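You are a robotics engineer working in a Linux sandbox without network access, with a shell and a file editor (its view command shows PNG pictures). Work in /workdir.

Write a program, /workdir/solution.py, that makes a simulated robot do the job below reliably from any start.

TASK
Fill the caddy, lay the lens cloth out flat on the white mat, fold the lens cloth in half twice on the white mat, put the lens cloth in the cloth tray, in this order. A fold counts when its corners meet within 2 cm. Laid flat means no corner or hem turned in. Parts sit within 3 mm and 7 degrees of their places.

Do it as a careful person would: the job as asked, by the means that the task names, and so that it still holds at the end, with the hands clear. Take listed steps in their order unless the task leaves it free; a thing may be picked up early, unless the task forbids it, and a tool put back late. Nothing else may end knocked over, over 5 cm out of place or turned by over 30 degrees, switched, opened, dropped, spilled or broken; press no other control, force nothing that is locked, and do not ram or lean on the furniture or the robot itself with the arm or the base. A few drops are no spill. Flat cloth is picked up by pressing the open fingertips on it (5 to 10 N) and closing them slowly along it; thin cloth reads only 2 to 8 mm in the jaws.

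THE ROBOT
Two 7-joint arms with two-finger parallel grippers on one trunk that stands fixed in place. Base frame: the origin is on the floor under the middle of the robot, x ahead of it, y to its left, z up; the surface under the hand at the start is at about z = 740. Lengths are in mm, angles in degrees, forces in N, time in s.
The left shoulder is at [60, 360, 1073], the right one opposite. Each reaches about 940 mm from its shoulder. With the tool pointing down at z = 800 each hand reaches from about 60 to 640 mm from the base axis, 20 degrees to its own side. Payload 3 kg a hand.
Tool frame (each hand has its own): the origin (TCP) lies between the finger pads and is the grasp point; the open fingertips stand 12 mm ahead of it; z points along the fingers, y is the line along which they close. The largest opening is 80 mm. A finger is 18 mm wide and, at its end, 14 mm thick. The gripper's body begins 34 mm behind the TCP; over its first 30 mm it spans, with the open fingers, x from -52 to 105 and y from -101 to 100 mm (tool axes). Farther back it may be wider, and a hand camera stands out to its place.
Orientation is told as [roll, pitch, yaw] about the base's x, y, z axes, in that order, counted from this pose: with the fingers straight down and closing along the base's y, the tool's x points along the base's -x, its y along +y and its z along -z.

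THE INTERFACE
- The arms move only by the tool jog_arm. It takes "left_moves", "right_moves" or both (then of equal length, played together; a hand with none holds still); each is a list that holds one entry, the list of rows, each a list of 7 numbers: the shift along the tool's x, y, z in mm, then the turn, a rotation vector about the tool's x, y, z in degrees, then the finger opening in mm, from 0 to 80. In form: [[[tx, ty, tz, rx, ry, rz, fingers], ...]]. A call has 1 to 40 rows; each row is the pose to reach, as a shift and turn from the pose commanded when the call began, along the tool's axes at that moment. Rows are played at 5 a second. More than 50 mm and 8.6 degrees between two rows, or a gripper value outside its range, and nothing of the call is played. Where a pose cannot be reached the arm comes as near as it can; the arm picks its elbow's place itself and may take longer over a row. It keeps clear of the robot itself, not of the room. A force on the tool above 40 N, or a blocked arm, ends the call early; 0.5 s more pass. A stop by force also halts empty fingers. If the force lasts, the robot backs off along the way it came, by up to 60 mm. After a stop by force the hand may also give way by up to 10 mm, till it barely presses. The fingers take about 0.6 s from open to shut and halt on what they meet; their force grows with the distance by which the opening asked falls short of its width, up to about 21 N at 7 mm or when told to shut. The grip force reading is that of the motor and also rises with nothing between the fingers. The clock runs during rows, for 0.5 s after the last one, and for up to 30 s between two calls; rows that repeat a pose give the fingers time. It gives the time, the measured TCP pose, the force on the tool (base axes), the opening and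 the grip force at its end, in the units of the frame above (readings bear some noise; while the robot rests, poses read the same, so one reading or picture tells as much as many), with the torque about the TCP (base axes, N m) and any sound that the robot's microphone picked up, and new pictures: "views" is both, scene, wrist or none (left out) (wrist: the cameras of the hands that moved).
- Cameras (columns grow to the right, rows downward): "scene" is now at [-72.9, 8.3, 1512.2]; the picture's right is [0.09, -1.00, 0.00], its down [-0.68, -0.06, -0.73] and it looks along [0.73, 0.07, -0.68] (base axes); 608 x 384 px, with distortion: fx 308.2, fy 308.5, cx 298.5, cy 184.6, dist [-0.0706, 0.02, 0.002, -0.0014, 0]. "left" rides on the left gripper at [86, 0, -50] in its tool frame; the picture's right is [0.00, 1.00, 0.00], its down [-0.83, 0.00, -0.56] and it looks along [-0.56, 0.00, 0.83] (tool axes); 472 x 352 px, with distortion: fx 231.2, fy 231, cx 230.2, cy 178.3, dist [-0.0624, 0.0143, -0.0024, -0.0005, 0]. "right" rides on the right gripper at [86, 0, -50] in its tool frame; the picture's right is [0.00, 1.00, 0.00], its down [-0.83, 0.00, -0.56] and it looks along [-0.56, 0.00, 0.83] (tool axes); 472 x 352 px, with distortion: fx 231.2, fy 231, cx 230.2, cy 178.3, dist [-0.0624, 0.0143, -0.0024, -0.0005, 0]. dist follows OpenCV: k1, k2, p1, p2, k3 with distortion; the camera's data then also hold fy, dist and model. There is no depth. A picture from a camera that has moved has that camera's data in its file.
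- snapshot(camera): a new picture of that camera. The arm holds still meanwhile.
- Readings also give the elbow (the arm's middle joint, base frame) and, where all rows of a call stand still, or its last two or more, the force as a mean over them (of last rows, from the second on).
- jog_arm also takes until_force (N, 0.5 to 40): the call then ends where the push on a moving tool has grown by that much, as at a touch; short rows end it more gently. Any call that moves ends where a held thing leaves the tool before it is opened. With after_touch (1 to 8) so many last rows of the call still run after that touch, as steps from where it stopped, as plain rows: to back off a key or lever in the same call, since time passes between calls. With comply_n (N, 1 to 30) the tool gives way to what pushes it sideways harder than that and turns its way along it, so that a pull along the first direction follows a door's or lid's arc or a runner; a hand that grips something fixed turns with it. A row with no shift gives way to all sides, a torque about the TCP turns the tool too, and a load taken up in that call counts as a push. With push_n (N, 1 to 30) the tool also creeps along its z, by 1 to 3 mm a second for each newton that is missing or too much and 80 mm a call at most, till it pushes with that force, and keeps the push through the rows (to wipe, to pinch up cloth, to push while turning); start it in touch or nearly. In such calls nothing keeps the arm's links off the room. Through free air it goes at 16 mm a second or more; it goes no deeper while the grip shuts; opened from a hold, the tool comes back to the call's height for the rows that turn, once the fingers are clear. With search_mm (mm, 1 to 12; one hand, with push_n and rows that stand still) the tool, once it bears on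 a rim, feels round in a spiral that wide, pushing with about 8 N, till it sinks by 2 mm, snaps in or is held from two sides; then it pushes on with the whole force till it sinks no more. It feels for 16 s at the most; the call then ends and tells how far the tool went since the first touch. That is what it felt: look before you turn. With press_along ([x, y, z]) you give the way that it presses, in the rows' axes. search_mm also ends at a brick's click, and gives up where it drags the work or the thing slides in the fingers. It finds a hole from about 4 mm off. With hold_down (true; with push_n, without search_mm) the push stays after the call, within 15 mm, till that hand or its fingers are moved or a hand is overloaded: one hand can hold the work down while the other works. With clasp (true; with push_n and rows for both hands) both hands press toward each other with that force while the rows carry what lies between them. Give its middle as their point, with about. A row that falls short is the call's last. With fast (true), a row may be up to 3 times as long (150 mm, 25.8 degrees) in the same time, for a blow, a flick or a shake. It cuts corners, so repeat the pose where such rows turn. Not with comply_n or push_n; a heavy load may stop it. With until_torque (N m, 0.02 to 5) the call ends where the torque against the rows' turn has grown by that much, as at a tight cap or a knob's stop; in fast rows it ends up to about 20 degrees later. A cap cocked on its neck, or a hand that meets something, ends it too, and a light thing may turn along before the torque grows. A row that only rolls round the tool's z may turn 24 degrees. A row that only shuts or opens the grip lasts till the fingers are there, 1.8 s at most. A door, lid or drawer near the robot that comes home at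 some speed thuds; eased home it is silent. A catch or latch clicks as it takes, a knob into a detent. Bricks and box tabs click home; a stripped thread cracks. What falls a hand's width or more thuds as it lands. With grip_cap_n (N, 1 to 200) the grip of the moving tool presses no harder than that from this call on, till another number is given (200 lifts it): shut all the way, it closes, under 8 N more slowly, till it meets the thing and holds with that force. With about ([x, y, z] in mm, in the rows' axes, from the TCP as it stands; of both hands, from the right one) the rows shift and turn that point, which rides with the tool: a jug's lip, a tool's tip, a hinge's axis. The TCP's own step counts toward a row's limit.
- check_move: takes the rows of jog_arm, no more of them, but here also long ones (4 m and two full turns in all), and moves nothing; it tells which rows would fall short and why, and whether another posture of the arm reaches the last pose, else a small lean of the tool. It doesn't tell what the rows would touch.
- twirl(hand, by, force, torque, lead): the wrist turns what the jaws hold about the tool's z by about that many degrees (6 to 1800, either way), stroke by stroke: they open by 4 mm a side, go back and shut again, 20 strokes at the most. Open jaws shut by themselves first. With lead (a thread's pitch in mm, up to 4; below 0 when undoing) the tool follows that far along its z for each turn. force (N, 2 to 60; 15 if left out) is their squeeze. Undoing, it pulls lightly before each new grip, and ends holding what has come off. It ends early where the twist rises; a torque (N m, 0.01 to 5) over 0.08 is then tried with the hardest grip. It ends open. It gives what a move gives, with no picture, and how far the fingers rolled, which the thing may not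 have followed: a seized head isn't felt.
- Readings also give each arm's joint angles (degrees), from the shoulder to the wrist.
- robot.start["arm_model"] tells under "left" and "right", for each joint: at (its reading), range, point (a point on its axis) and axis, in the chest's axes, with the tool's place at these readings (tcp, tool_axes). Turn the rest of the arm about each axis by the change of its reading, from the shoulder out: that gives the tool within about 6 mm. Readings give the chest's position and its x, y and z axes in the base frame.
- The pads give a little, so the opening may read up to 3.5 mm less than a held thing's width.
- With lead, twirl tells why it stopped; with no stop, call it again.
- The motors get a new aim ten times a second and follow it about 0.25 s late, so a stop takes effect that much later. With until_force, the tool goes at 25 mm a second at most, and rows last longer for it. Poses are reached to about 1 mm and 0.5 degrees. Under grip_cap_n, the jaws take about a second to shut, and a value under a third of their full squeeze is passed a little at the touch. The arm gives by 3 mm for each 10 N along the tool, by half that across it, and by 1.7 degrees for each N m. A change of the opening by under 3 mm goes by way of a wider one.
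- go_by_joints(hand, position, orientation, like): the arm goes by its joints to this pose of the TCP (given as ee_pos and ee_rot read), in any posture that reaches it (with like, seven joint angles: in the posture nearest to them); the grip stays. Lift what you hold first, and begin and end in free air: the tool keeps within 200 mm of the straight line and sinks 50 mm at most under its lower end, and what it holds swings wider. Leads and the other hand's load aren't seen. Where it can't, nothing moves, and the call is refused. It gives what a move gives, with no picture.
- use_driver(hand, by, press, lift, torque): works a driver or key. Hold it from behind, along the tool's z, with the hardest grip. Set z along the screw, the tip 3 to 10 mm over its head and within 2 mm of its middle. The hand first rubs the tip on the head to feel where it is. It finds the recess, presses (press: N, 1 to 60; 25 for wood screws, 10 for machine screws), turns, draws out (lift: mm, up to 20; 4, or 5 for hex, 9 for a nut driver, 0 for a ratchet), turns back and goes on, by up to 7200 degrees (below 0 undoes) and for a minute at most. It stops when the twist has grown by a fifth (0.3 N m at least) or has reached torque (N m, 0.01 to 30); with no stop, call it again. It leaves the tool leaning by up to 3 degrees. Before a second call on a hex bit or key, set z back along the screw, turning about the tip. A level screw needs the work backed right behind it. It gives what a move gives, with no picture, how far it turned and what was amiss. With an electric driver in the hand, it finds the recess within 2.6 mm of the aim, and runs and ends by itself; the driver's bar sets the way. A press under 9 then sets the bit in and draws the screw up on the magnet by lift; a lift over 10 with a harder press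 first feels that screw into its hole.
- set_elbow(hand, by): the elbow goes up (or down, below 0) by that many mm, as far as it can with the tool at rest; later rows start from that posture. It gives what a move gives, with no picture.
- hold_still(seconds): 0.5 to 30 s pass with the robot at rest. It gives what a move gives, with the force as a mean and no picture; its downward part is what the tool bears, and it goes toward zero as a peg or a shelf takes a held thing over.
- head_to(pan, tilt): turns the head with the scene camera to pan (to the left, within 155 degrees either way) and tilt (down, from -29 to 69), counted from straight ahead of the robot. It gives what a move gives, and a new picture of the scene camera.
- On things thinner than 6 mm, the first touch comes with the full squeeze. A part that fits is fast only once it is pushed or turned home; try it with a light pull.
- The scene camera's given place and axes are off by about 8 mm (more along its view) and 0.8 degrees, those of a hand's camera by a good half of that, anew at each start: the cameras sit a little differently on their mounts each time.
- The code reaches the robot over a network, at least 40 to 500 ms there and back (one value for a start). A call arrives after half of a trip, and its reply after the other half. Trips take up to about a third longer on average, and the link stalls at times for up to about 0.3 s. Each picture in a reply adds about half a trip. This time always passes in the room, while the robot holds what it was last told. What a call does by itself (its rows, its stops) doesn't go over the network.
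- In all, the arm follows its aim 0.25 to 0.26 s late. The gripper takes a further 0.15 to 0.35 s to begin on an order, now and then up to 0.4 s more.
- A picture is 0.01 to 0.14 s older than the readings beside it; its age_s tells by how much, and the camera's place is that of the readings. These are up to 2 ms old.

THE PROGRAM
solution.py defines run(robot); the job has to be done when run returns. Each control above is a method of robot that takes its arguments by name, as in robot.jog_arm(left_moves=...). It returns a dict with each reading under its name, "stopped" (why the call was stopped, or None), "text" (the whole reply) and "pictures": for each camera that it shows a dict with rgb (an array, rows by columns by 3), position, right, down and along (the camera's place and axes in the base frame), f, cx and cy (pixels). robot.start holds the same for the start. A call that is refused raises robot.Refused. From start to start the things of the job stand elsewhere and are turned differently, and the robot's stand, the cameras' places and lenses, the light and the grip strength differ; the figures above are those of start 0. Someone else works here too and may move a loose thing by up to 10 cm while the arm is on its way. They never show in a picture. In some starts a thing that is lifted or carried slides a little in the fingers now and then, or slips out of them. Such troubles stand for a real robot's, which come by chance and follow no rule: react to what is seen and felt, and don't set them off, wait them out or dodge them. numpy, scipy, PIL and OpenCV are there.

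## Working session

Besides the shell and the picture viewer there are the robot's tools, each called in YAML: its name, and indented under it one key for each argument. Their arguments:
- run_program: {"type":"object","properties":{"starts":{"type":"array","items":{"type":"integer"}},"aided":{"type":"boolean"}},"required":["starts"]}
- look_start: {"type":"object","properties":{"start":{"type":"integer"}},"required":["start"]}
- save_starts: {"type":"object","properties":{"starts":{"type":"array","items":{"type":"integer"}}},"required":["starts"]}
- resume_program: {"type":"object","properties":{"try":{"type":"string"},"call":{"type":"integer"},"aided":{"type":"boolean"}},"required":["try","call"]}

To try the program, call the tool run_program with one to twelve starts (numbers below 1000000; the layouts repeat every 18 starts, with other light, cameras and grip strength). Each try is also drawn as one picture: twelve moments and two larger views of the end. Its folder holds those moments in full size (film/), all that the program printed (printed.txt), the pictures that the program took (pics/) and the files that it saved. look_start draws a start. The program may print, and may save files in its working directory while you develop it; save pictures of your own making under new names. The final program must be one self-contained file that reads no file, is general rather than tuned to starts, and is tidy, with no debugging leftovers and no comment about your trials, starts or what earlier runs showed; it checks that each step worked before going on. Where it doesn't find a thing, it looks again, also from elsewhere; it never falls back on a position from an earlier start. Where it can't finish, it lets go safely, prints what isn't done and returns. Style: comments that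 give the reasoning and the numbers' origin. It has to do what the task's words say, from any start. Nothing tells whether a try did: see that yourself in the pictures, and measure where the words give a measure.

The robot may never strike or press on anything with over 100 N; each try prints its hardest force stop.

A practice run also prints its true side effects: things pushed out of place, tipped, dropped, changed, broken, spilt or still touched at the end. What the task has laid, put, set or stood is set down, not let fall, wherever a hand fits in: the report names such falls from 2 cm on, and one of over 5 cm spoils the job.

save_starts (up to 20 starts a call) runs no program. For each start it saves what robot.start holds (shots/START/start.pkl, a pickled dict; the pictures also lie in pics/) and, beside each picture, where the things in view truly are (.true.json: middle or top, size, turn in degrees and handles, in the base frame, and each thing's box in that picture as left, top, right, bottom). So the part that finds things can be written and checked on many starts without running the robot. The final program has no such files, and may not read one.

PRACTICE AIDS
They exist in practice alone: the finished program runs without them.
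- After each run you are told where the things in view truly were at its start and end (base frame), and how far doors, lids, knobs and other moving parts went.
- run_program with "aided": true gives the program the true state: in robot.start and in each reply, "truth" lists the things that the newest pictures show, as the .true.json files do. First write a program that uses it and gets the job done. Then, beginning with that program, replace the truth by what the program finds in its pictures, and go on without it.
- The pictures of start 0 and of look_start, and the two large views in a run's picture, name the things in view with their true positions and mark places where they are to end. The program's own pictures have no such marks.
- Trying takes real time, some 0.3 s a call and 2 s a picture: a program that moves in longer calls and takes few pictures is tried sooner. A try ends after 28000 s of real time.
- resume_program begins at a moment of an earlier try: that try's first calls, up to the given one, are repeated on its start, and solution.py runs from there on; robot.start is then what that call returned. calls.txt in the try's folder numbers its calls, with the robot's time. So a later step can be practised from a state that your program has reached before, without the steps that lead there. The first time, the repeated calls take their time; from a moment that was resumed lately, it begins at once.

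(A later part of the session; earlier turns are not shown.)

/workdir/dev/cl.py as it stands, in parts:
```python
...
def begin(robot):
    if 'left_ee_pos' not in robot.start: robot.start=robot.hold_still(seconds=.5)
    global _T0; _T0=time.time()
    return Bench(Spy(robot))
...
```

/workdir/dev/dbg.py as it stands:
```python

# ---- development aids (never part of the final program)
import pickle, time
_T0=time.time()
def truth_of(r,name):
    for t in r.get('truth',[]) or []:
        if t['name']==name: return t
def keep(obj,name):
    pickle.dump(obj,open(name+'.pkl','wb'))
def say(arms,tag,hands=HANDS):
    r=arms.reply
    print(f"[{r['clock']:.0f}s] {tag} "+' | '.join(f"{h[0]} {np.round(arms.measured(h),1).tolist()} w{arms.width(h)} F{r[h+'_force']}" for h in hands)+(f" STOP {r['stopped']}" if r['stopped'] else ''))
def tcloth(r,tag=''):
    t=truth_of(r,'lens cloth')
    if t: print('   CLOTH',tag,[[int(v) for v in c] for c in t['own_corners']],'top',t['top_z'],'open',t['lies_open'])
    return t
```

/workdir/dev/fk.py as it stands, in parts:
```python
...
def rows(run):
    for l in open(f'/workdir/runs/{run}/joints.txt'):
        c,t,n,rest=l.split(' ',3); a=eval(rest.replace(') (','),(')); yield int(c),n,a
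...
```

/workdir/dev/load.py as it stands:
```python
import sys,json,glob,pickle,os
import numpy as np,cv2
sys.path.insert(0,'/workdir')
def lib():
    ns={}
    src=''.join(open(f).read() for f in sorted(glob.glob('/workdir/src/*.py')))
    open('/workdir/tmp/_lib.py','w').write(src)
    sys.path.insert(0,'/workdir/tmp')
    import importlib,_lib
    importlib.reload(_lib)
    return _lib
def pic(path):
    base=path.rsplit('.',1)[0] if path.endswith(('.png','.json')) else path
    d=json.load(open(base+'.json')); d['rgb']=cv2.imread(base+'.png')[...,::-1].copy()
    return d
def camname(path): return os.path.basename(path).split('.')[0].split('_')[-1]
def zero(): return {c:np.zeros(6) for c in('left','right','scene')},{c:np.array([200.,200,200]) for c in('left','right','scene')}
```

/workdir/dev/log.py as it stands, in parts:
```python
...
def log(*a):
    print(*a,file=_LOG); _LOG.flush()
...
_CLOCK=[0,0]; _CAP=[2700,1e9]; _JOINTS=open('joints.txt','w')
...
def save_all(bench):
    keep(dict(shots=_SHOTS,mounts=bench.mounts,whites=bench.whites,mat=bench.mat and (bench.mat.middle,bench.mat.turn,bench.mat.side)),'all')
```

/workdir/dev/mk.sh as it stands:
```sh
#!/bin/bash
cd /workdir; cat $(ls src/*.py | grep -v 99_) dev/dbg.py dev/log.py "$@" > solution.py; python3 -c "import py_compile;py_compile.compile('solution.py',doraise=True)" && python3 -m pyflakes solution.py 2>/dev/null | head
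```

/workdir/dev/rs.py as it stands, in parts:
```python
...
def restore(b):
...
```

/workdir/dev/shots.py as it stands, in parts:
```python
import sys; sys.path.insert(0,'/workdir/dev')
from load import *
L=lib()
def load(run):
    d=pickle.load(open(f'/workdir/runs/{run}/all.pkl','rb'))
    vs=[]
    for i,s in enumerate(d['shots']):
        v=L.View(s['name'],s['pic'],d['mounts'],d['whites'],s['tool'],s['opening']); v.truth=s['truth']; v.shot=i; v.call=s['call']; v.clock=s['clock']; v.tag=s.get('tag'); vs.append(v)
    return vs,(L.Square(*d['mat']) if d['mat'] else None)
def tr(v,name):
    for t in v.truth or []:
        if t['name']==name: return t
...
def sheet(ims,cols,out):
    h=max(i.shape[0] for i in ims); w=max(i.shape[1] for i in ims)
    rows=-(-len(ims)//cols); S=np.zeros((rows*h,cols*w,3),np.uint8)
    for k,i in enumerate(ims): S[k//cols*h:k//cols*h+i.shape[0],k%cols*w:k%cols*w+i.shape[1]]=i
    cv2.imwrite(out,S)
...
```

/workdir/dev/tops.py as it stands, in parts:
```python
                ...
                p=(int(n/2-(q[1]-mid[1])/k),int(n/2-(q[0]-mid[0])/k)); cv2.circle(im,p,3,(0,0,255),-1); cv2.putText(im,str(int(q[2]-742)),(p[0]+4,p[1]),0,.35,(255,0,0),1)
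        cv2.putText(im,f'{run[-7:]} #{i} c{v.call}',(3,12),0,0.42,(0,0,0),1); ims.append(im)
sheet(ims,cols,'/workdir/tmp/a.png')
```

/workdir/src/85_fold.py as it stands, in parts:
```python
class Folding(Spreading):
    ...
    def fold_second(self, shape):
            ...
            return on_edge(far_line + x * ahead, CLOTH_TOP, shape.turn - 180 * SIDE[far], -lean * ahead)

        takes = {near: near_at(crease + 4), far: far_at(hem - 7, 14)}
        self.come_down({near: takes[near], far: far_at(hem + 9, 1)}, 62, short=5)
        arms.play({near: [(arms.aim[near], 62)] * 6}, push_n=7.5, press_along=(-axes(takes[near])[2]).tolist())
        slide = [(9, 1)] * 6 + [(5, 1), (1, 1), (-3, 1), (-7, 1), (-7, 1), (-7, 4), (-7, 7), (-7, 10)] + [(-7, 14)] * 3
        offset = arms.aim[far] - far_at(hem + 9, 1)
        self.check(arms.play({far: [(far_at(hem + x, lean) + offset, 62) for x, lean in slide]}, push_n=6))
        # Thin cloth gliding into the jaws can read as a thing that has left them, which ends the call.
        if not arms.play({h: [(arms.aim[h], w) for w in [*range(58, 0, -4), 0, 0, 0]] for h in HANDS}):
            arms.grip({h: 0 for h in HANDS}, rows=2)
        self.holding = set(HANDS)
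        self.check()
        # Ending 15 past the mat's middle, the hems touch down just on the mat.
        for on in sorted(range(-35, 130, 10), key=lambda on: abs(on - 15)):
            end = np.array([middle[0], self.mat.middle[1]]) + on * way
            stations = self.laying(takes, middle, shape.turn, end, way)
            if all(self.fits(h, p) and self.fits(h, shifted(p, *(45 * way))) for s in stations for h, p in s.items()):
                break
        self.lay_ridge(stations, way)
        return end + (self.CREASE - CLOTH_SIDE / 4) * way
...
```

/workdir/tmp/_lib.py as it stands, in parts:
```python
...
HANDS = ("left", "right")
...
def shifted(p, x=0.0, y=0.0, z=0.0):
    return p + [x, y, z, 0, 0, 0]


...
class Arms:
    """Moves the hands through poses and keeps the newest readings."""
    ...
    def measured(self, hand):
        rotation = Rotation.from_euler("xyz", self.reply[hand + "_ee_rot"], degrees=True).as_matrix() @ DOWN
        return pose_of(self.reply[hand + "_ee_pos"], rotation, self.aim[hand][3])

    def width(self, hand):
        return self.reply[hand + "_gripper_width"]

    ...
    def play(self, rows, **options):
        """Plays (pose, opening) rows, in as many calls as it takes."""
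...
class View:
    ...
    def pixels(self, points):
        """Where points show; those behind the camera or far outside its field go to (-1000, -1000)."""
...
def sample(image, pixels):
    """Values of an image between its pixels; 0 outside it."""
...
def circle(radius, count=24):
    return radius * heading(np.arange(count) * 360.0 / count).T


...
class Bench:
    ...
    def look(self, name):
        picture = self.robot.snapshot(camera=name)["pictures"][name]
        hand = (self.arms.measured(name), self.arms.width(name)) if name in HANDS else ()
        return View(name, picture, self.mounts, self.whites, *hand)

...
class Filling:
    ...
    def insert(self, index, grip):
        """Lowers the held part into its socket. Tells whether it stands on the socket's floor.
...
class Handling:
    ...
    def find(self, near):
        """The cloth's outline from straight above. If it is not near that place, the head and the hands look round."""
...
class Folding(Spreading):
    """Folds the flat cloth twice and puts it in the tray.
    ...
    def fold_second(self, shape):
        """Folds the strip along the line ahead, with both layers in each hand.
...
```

View /workdir/tmp/a.png

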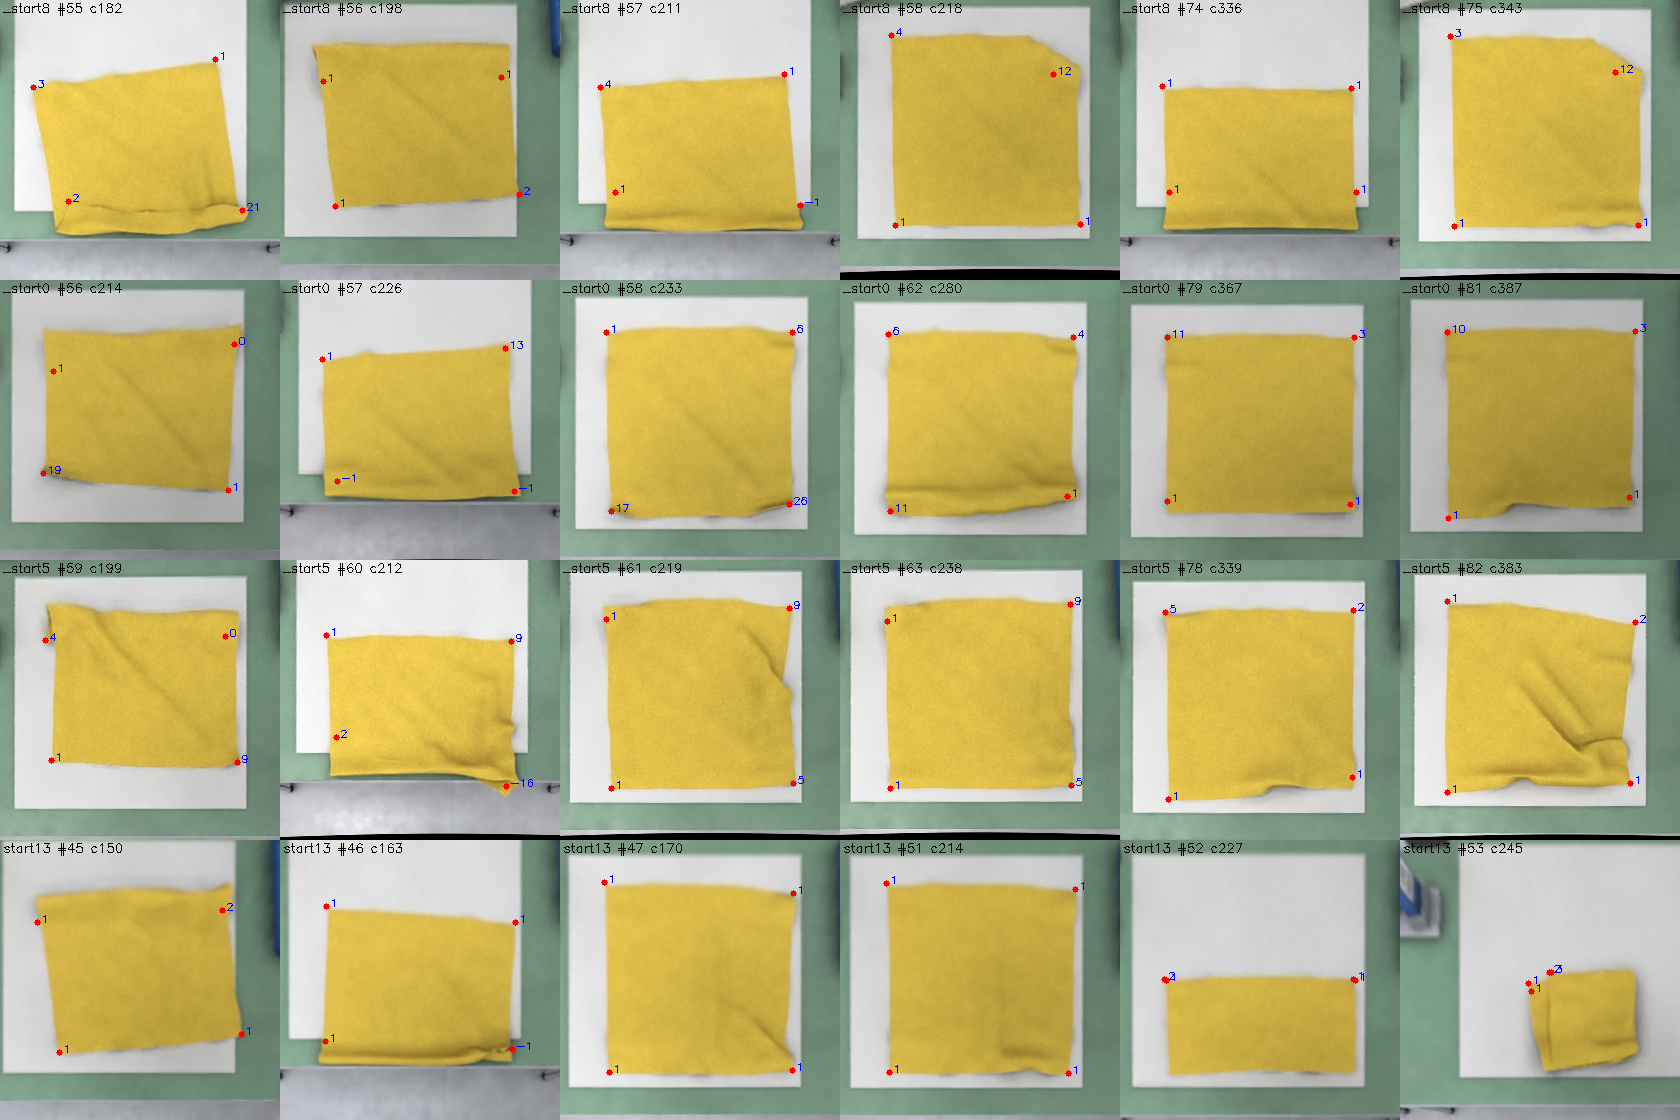

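```bash
cd /workdir && python3 - <<'E'
import pickle,numpy as np
for r,ids in (('080_start4',(47,48,49)),('080_start10',(58,59,60)),('080_start12',(81,82,83)),('080_start13',(51,52,53)),('080_start5',(63,64,65)),('079_start9',(88,89,90))):
    d=pickle.load(open(f'runs/{r}/all.pkl','rb')); o=None
    for i in ids:
        t=[t for t in d['shots'][i]['truth'] if t['name']=='lens cloth'][0]; c=np.array(t['own_corners'])
        if o is None: m=c.mean(0); o=[next(k for k in range(4) if (c[k,0]>m[0])==fx and (c[k,1]>m[1])==fy) for fx,fy in ((0,0),(1,0),(1,1),(0,1))]
        c=c[o]; print(r,i,'x',c[:,0].astype(int).tolist(),'y',c[:,1].astype(int).tolist(),'z',(c[:,2]-742).astype(int).tolist())
E
cat > dev/b2.py <<'E'

def ab(b,tag):
    v=b.look('scene'); t=truth_of({'truth':v.truth},'lens cloth'); c=np.array(t['own_corners'],float); r=b.arms.reply
    log(f'AB {tag} x',c[:,0].astype(int).tolist(),'y',c[:,1].astype(int).tolist(),'z',(c[:,2]-742).astype(int).tolist(),'max',round(cdist(c,c).max()),
        *[f"{h[0]} F{r[h+'_force']} T{r[h+'_torque']} p{np.round(b.arms.measured(h),1).tolist()} w{b.arms.width(h)}" for h in HANDS if 'done' not in tag])
def run(robot):
    b=begin(robot); restore(b); f=Folding(b)
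    try:
        _pl=Arms.play
        def pl(self,rows,**k):
            if ON[0] and len(rows)==2 and not k and len(rows['left'])>15:
                for i in range(0,len(rows['left']),5):
                    r=_pl(self,{h:v[i:i+5] for h,v in rows.items()}); ab(b,f'close{i}')
                ON[0]=False; b.look('left'); b.look('right'); return r
            r=_pl(self,rows,**k)
            if 'push_n' in k: ON[0]=True; ab(b,'push'); b.look(next(iter(rows)))
            return r
        ON=[False]; Arms.play=pl
        s=f.find(f.place-[60,0]); ab(b,'start done'); near=f.fold_second(s); s=f.find(near); ab(b,'done')
    except (Trouble,Mishap,robot.Refused) as e: log('TROUBLE',e); print('TROUBLE',e)
    finally: save_all(b); log('real',round(time.time()-_T0))
E
dev/mk.sh dev/cl.py dev/rs.py dev/b2.py
```

```text
080_start4 47 x [589, 857, 865, 589] y [47, 48, 320, 313] z [4, 10, 5, 1]
080_start4 48 x [723, 721, 725, 723] y [40, 46, 320, 315] z [1, 11, 8, 1]
080_start4 49 x [708, 709, 709, 703] y [309, 294, 290, 306] z [1, 1, 10, 3]
080_start10 58 x [597, 859, 860, 588] y [-48, -55, 215, 219] z [1, 1, 5, 1]
080_start10 59 x [711, 698, 725, 726] y [-52, -65, 202, 225] z [4, 1, 6, 1]
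080_start10 60 x [716, 672, 704, 702] y [197, 198, 182, 205] z [1, 1, 4, 1]
080_start12 81 x [586, 854, 862, 589] y [-51, -50, 221, 213] z [1, 11, 1, 1]
080_start12 82 x [720, 714, 724, 720] y [-56, -47, 221, 219] z [3, 13, 1, 1]
080_start12 83 x [716, 701, 713, 704] y [204, 179, 173, 199] z [3, 8, 16, 20]
080_start13 51 x [590, 857, 865, 591] y [101, 92, 366, 361] z [1, 1, 1, 1]
080_start13 52 x [723, 725, 724, 723] y [95, 97, 371, 368] z [1, 1, 2, 1]
080_start13 53 x [705, 693, 720, 720] y [318, 314, 285, 288] z [1, 1, 3, 2]
080_start5 63 x [593, 855, 831, 589] y [47, 49, 313, 309] z [5, 9, 1, 1]
080_start5 64 x [720, 723, 723, 724] y [43, 51, 320, 314] z [1, 10, 1, 1]
080_start5 65 x [731, 728, 736, 738] y [62, 72, 295, 289] z [1, 11, 1, 1]
079_start9 88 x [583, 853, 860, 587] y [60, 50, 324, 314] z [1, 7, 1, 10]
079_start9 89 x [721, 721, 726, 726] y [44, 47, 320, 316] z [1, 8, 4, 1]
079_start9 90 x [725, 723, 716, 713] y [287, 270, 279, 291] z [1, 1, 5, 1]
```

resume_program:
  try: "079_start2"
  call: 270
  aided: true

```text
start 2: the program ran to its end; ended at 685 s after 36 calls; force stops 0; side effects: none; picture: runs/082_start2/film.png
truly, at the start (base frame, mm): air blower middle [714.0, 406.0, 794.0], turned 121.0 degrees; fluid bottle middle [716.0, 522.0, 782.0], turned -25.0 degrees; swab tube middle [568.0, 359.0, 780.0], turned -107.0 degrees; dust brush middle [699.0, 295.0, 773.0], turned 11.0 degrees; tissue pack middle [689.0, 217.0, 772.0], turned 107.0 degrees; lens cloth middle [609.0, -196.0, 764.0], its own corners [[689.0, -186.0, 741.0], [662.0, -259.0, 741.0], [588.0, -286.0, 749.0], [614.0, -101.0, 741.0]], 22% lying open; white mat top [740.0, 100.0, 742.0], turned -90.0 degrees; clean tray top [918.0, -220.0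, 744.0], turned -67.0 degrees; caddy middle [810.0, 415.0, 752.0], turned -90.0 degrees
truly, at the end (base frame, mm): air blower middle [810.0, 508.0, 802.0], turned 121.0 degrees; fluid bottle middle [809.0, 453.0, 790.0], turned 20.0 degrees; swab tube middle [809.0, 406.0, 788.0], turned -107.0 degrees; dust brush middle [808.0, 364.0, 781.0], turned 12.0 degrees; tissue pack middle [808.0, 321.0, 778.0], turned -180.0 degrees; lens cloth middle [655.0, 123.0, 747.0], its own corners [[717.0, 198.0, 743.0], [719.0, 178.0, 743.0], [703.0, 188.0, 753.0], [700.0, 200.0, 748.0]], 28% lying open; white mat top [740.0, 100.0, 742.0], turned -90.0 degrees; clean tray top [918.0, -220.0, 744.0], turned -67.0 degrees
```

```bash
cd /workdir; grep -E 'AB|real|!!' runs/082_start2/log.txt | sed 's/, /,/g'
```

```text
AB start done x [719,723,722,722] y [-56,-51,219,216] z [9,10,2,1] max 275
AB push x [719,723,722,722] y [-56,-51,219,216] z [9,10,2,1] max 275 l F[0.6,-1.1,0.2] T[0.0,-0.04,0.04] p[730.6,88.6,761.9,-179.8,-1.1,0.1] w62.1 r F[0.5,-0.8,7.3] T[-0.09,-0.03,0.03] p[600.1,85.3,758.2,180.7,38.0,0.6] w62.3
AB push x [719,721,721,722] y [-56,-49,218,216] z [9,9,3,1] max 274 l F[-1.0,2.6,7.3] T[0.08,-0.03,0.01] p[718.6,88.2,757.3,-179.7,-13.8,-0.1] w62.1 r F[0.2,-1.9,6.2] T[-0.08,0.0,0.02] p[600.2,85.3,758.2,180.7,38.1,0.6] w62.1
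AB close0 x [723,719,720,725] y [-49,-44,211,207] z [6,7,2,1] max 260 l F[0.4,-0.2,6.5] T[0.08,-0.03,0.02] p[718.6,87.8,757.3,-179.7,-13.9,-0.2] w44.5 r F[-0.9,0.1,6.0] T[-0.1,0.04,0.0] p[600.3,85.5,758.2,180.7,38.1,0.5] w41.5
[650s c19] !! jog_arm stopped: stopped in row 5 (right hand): the held thing left the tool; the commanded pose is now the measured one
AB close5 x [728,720,717,727] y [-40,-37,204,199] z [6,7,3,1] max 244 l F[0.7,-0.4,1.7] T[-0.01,0.01,-0.02] p[718.7,87.4,757.5,-179.6,-13.8,-0.2] w20.4 r F[0.5,0.8,0.3] T[0.01,0.01,0.0] p[600.1,85.5,758.6,181.0,38.0,0.6] w20.1
[652s c21] !! jog_arm stopped: stopped in row 4 (right hand): the held thing left the tool; the commanded pose is now the measured one
AB close10 x [730,721,701,711] y [-30,-28,207,203] z [6,7,5,1] max 239 l F[0.5,-0.8,2.3] T[0.01,0.0,0.01] p[718.1,88.9,757.5,-179.6,-13.7,-0.3] w6.5 r F[-0.3,0.2,0.6] T[-0.03,0.06,0.0] p[600.0,85.5,758.6,180.9,38.2,0.6] w5.2
AB close15 x [730,721,699,709] y [-29,-28,207,203] z [6,7,5,1] max 238 l F[-1.4,1.1,3.0] T[0.03,0.03,-0.04] p[718.6,88.4,757.9,-179.6,-13.8,-0.2] w2.2 r F[0.8,1.0,3.2] T[0.03,-0.09,0.05] p[600.1,86.5,759.5,181.0,38.4,0.8] w2.5
AB done x [717,719,703,700] y [198,178,188,200] z [1,1,11,6] max 29
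real 187
```

```bash
cd /workdir && cat > dev/zoom.py <<'E'
# zoom.py cols halfwidth RUN:id@x,y ...  top-down zoom round a place
import sys; sys.path.insert(0,'/workdir/dev')
from shots import *
cols=int(sys.argv[1]); half=float(sys.argv[2]); ims=[]; cache={}
for a in sys.argv[3:]:
    run,rest=a.split(':'); i,xy=rest.split('@'); mid=np.array(xy.split(','),float)
    if run not in cache: cache[run]=load(run)
    vs,mat=cache[run]; v=vs[int(i)]; t=tr(v,'lens cloth'); n=300; k=2*half/n
    yy,xx=np.meshgrid(mid[1]+k*(n/2-np.arange(n)),mid[0]+k*(n/2-np.arange(n)))
    px=v.pixels(np.stack([xx,yy,np.full_like(xx,745)],-1)); im=np.clip((L.sample(v.rgb*215,px)-60)*1.5,0,255).astype(np.uint8)[...,::-1].copy()
    if t:
        for q in np.array(t['own_corners']):
            p=(int(n/2-(q[1]-mid[1])/k),int(n/2-(q[0]-mid[0])/k)); cv2.circle(im,p,2,(0,0,255),-1); cv2.putText(im,str(int(q[2]-742)),(p[0]+4,p[1]),0,.35,(255,0,0),1)
    cv2.putText(im,f'{run[-7:]} #{i} c{v.call}',(3,12),0,0.42,(0,0,0),1); ims.append(im)
sheet(ims,cols,'/workdir/tmp/a.png')
E
python3 dev/zoom.py 4 90 080_start8:58@820,0 080_start8:75@820,0 080_start12:81@820,0 080_start4:47@820,100 080_start4:49@660,240 080_start10:60@660,140 080_start12:83@660,140 080_start13:53@660,250
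```

```text
(no output)
```

View /workdir/tmp/a.png

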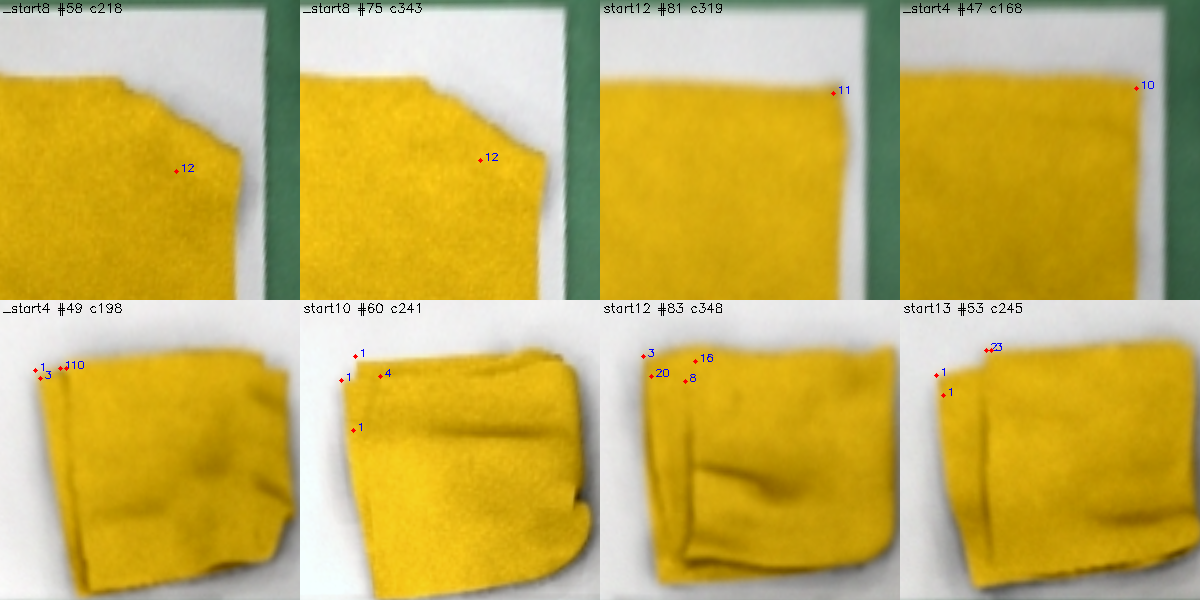

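```bash
cd /workdir && python3 - <<'E'
p='src/85_fold.py'; s=open(p).read()
a=s.index("        # Thin cloth gliding into the jaws"); b=s.index("        self.holding = set(HANDS)\n")
s=s[:a]+'''        # Thin cloth gliding into the jaws can read as a thing that has left them. That ends the call and the push,
        # which 2 mm restore.
        down, width = 0, 62
        for _ in range(5):
            openings = [width] * down + [*np.arange(width - 4, 0, -4), 0, 0, 0]
            if arms.play({h: [(shifted(arms.aim[h], z=-down), w) for w in openings] for h in HANDS}):
                break
            down, width = 2, max(arms.width(h) for h in HANDS)
'''+s[b:]
open(p,'w').write(s)
E
cat > dev/ab.py <<'E'

def ab(b,tag,full=False):
    v=b.look('scene'); t=truth_of({'truth':v.truth},'lens cloth'); c=np.array(t['own_corners'],float); r=b.arms.reply
    log(f'AB {tag} c{_CLOCK[1]} x',c[:,0].astype(int).tolist(),'y',c[:,1].astype(int).tolist(),'z',(c[:,2]-742).astype(int).tolist(),'max',round(cdist(c,c).max()),
        *[f"{h[0]} F{r[h+'_force'][2]} T{r[h+'_torque'][0]} w{b.arms.width(h)}" for h in HANDS if full])
ON=[False]; _pl=Arms.play
def _pl2(self,rows,**k):
    r=_pl(self,rows,**k)
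    if 'push_n' in k and ON[0] is not None: ON[0]=True
    if ON[0]: ab(B[0],'',min(self.aim[h][2] for h in HANDS)<765)
    return r
B=[None]; Arms.play=_pl2
def experiment(f):
    def run(robot):
        b=begin(robot); restore(b); B[0]=b
        try: f(b,Folding(b))
        except (Trouble,Mishap,robot.Refused) as e: log('TROUBLE',e); print('TROUBLE',e)
        finally: save_all(b); log('real',round(time.time()-_T0))
    return run
E
cat > dev/b3.py <<'E'

@experiment
def run(b,f):
    s=f.find(f.place-[60,0]); near=f.fold_second(s); ON[0]=None; s=f.find(near); ab(b,'done')
E
dev/mk.sh dev/cl.py dev/rs.py dev/ab.py dev/b3.py
for r in 080_start3 080_start7 080_start14; do echo == $r; tail -n 22 runs/$r/log.txt | cut -c1-210; done
```

```text
== 080_start3
[153s c88] plan(4) -> ([777.2, 420.4, 797.2, -177.5, 53.8, -1.4], 36)
[164s c91] plan(4) -> ([777.2, 420.4, 797.2, -177.5, 53.8, -1.4], 36)
[173s c98] approach(tissue pack, <function Filling.transfer.<locals>.<lambda> at 0x7fc53c25a5) -> False
  leaning 1.61 [794.5, 419.6, 785.0] [-46.0, 1.5, 33.6] true ([795.0, 420.0, 783.0], 54)
[183s c102] search(4) -> None
[183s c102] plan(4) -> ([776.8, 420.2, 798.0, -176.7, 53.8, -1.7], 36)
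[193s c105] plan(4) -> ([776.8, 420.2, 798.0, -176.7, 53.8, -1.7], 36)
[202s c112] approach(tissue pack, <function Filling.transfer.<locals>.<lambda> at 0x7fc53c25a5) -> False
  leaning 1.25 [792.8, 422.4, 789.1] [-43.5, 6.3, 36.3] true ([795.0, 420.0, 783.0], 54)
  seek tissue pack [40] 1.46 [793.2, 420.1, 770.0] [0.0, 0.0, 1.0] true ([795.0, 420.0, 783.0], 54)
  seek tissue pack [41, 42] 0.00 0.0 0.0 true ([795.0, 420.0, 783.0], 54)
  seek tissue pack [43] 1.41 [833.0, 405.5, 762.0] [-1.0, 0.2, 0.0] true ([795.0, 420.0, 783.0], 54)
  seek tissue pack [44, 45] 0.00 0.0 0.0 true ([795.0, 420.0, 783.0], 54)
  seek tissue pack [46] 1.44 [805.0, 421.0, 785.6] [1.0, 0.0, 0.0] true ([795.0, 420.0, 783.0], 54)
  seek tissue pack [47, 48] 0.00 0.0 0.0 true ([795.0, 420.0, 783.0], 54)
  seek tissue pack [49] 1.29 [802.2, 400.6, 772.6] [-0.1, -1.0, -0.0] true ([795.0, 420.0, 783.0], 54)
  seek tissue pack [50, 51] 0.00 0.0 0.0 true ([795.0, 420.0, 783.0], 54)
  seek tissue pack [52] 1.39 [799.2, 412.7, 770.0] [0.0, 0.0, 1.0] true ([795.0, 420.0, 783.0], 54)
  seek tissue pack [53, 54] 0.00 0.0 0.0 true ([795.0, 420.0, 783.0], 54)
  seek tissue pack [55] 0.00 0.0 0.0 true ([795.0, 420.0, 783.0], 54)
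TROUBLE the tissue pack was not found
real 406
== 080_start7
  leaning 1.01 [790.0, 492.6, 805.4] [-13.4, -32.0, 45.2] true ([772.0, 247.0, 782.0], 0)
  seek swab tube [72] 1.42 [771.7, 246.5, 782.0] [0.0, 0.0, 1.0] true ([772.0, 247.0, 782.0], 0)
  seek swab tube [73, 74] 1.29 [771.8, 247.1, 782.0] [0.0, 0.0, 1.0] true ([772.0, 247.0, 782.0], 0)
[308s c164] search(2) -> None
[308s c164] plan(2) -> ([771.8, 247.1, 810.0, 60.0, 0.0, 0.0], 43)
[312s c166] refit(swab tube, left) -> 0.96
  seek swab tube [75] 0.00 0.0 0.0 true ([772.0, 247.0, 782.0], 0)
[312s c166] approach(swab tube, <function Filling.transfer.<locals>.<lambda> at 0x7f0e25e623) -> False
  leaning 1.05 [792.9, 490.7, 803.1] [-16.3, -28.9, 46.3] true ([772.0, 247.0, 782.0], 0)
  seek swab tube [78] 1.42 [771.6, 246.8, 782.0] [0.0, 0.0, 1.0] true ([772.0, 247.0, 782.0], 0)
  seek swab tube [79, 80] 1.29 [772.0, 246.9, 782.0] [0.0, 0.0, 1.0] true ([772.0, 247.0, 782.0], 0)
[331s c176] search(2) -> None
[331s c176] plan(2) -> ([772.0, 246.9, 810.0, 60.0, 0.0, 0.0], 43)
[334s c178] refit(swab tube, left) -> 1.05
  seek swab tube [81] 0.00 0.0 0.0 true ([772.0, 247.0, 782.0], 0)
[334s c178] approach(swab tube, <function Filling.transfer.<locals>.<lambda> at 0x7f0e157ee5) -> False
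  leaning 1.02 [790.6, 492.3, 805.3] [-13.9, -31.9, 45.1] true ([772.0, 247.0, 782.0], 0)
  seek swab tube [84] 1.40 [771.6, 246.8, 782.0] [0.0, 0.0, 1.0] true ([772.0, 247.0, 782.0], 0)
  seek swab tube [85, 86] 1.28 [772.1, 247.0, 782.0] [0.0, 0.0, 1.0] true ([772.0, 247.0, 782.0], 0)
[353s c188] search(2) -> None
TROUBLE the swab tube is not in the caddy
real 487
== 080_start14
  leaning 1.74 [808.8, 607.3, 801.2] [-0.5, -0.3, 57.0] true ([808.0, 607.0, 802.0], 0)
[343s c192] search(0) -> None
  confirm shot 86 0 False (0.63, 0.49)
  confirm shot 86 1 True (1.46, 0.80)
  confirm shot 86 0 False (0.63, 0.49)
  confirm shot 86 1 True (1.46, 0.80)
  confirm shot 86 2 True (1.74, 0.88)
  confirm shot 86 3 True (1.50, 0.98)
  confirm shot 86 4 True (1.35, 0.92)
  caddy [812.1, 514.0] -2.40 0.04 [False, np.True_, np.True_, np.True_, np.True_]
  leaning 1.75 [808.9, 607.3, 800.9] [-0.5, -0.1, 57.0] true ([808.0, 607.0, 802.0], 0)
[354s c198] search(0) -> None
  confirm shot 89 0 False (0.62, 0.49)
  confirm shot 89 1 True (1.50, 0.86)
  confirm shot 89 0 False (0.62, 0.49)
  confirm shot 89 1 True (1.50, 0.86)
  confirm shot 89 2 True (1.69, 0.86)
  confirm shot 89 3 True (1.47, 0.99)
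  confirm shot 89 4 True (1.32, 0.92)
  caddy [812.1, 514.0] -2.40 0.03 [False, np.True_, np.True_, np.True_, np.True_]
TROUBLE the air blower is not in the caddy
real 512
```

resume_program:
  try: "079_start2"
  call: 270
  aided: true

```text
start 2: the program ran to its end; ended at 686 s after 31 calls; force stops 0; side effects: none; picture: runs/083_start2/film.png
truly, at the start (base frame, mm): air blower middle [714.0, 406.0, 794.0], turned 121.0 degrees; fluid bottle middle [716.0, 522.0, 782.0], turned -25.0 degrees; swab tube middle [568.0, 359.0, 780.0], turned -107.0 degrees; dust brush middle [699.0, 295.0, 773.0], turned 11.0 degrees; tissue pack middle [689.0, 217.0, 772.0], turned 107.0 degrees; lens cloth middle [609.0, -196.0, 764.0], its own corners [[689.0, -186.0, 741.0], [662.0, -259.0, 741.0], [588.0, -286.0, 749.0], [614.0, -101.0, 741.0]], 22% lying open; white mat top [740.0, 100.0, 742.0], turned -90.0 degrees; clean tray top [918.0, -220.0, 744.0], turned -67.0 degrees; caddy middle [810.0, 415.0, 752.0], turned -90.0 degrees
truly, at the end (base frame, mm): air blower middle [810.0, 508.0, 802.0], turned 121.0 degrees; fluid bottle middle [809.0, 453.0, 790.0], turned 20.0 degrees; swab tube middle [809.0, 406.0, 788.0], turned -107.0 degrees; dust brush middle [808.0, 364.0, 781.0], turned 12.0 degrees; tissue pack middle [808.0, 321.0, 778.0], turned -180.0 degrees; lens cloth middle [635.0, 140.0, 748.0], its own corners [[617.0, 215.0, 743.0], [703.0, 208.0, 743.0], [689.0, 205.0, 744.0], [613.0, 231.0, 743.0]], 30% lying open; white mat top [740.0, 100.0, 742.0], turned -90.0 degrees; clean tray top [918.0, -220.0, 744.0], turned -67.0 degrees
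```

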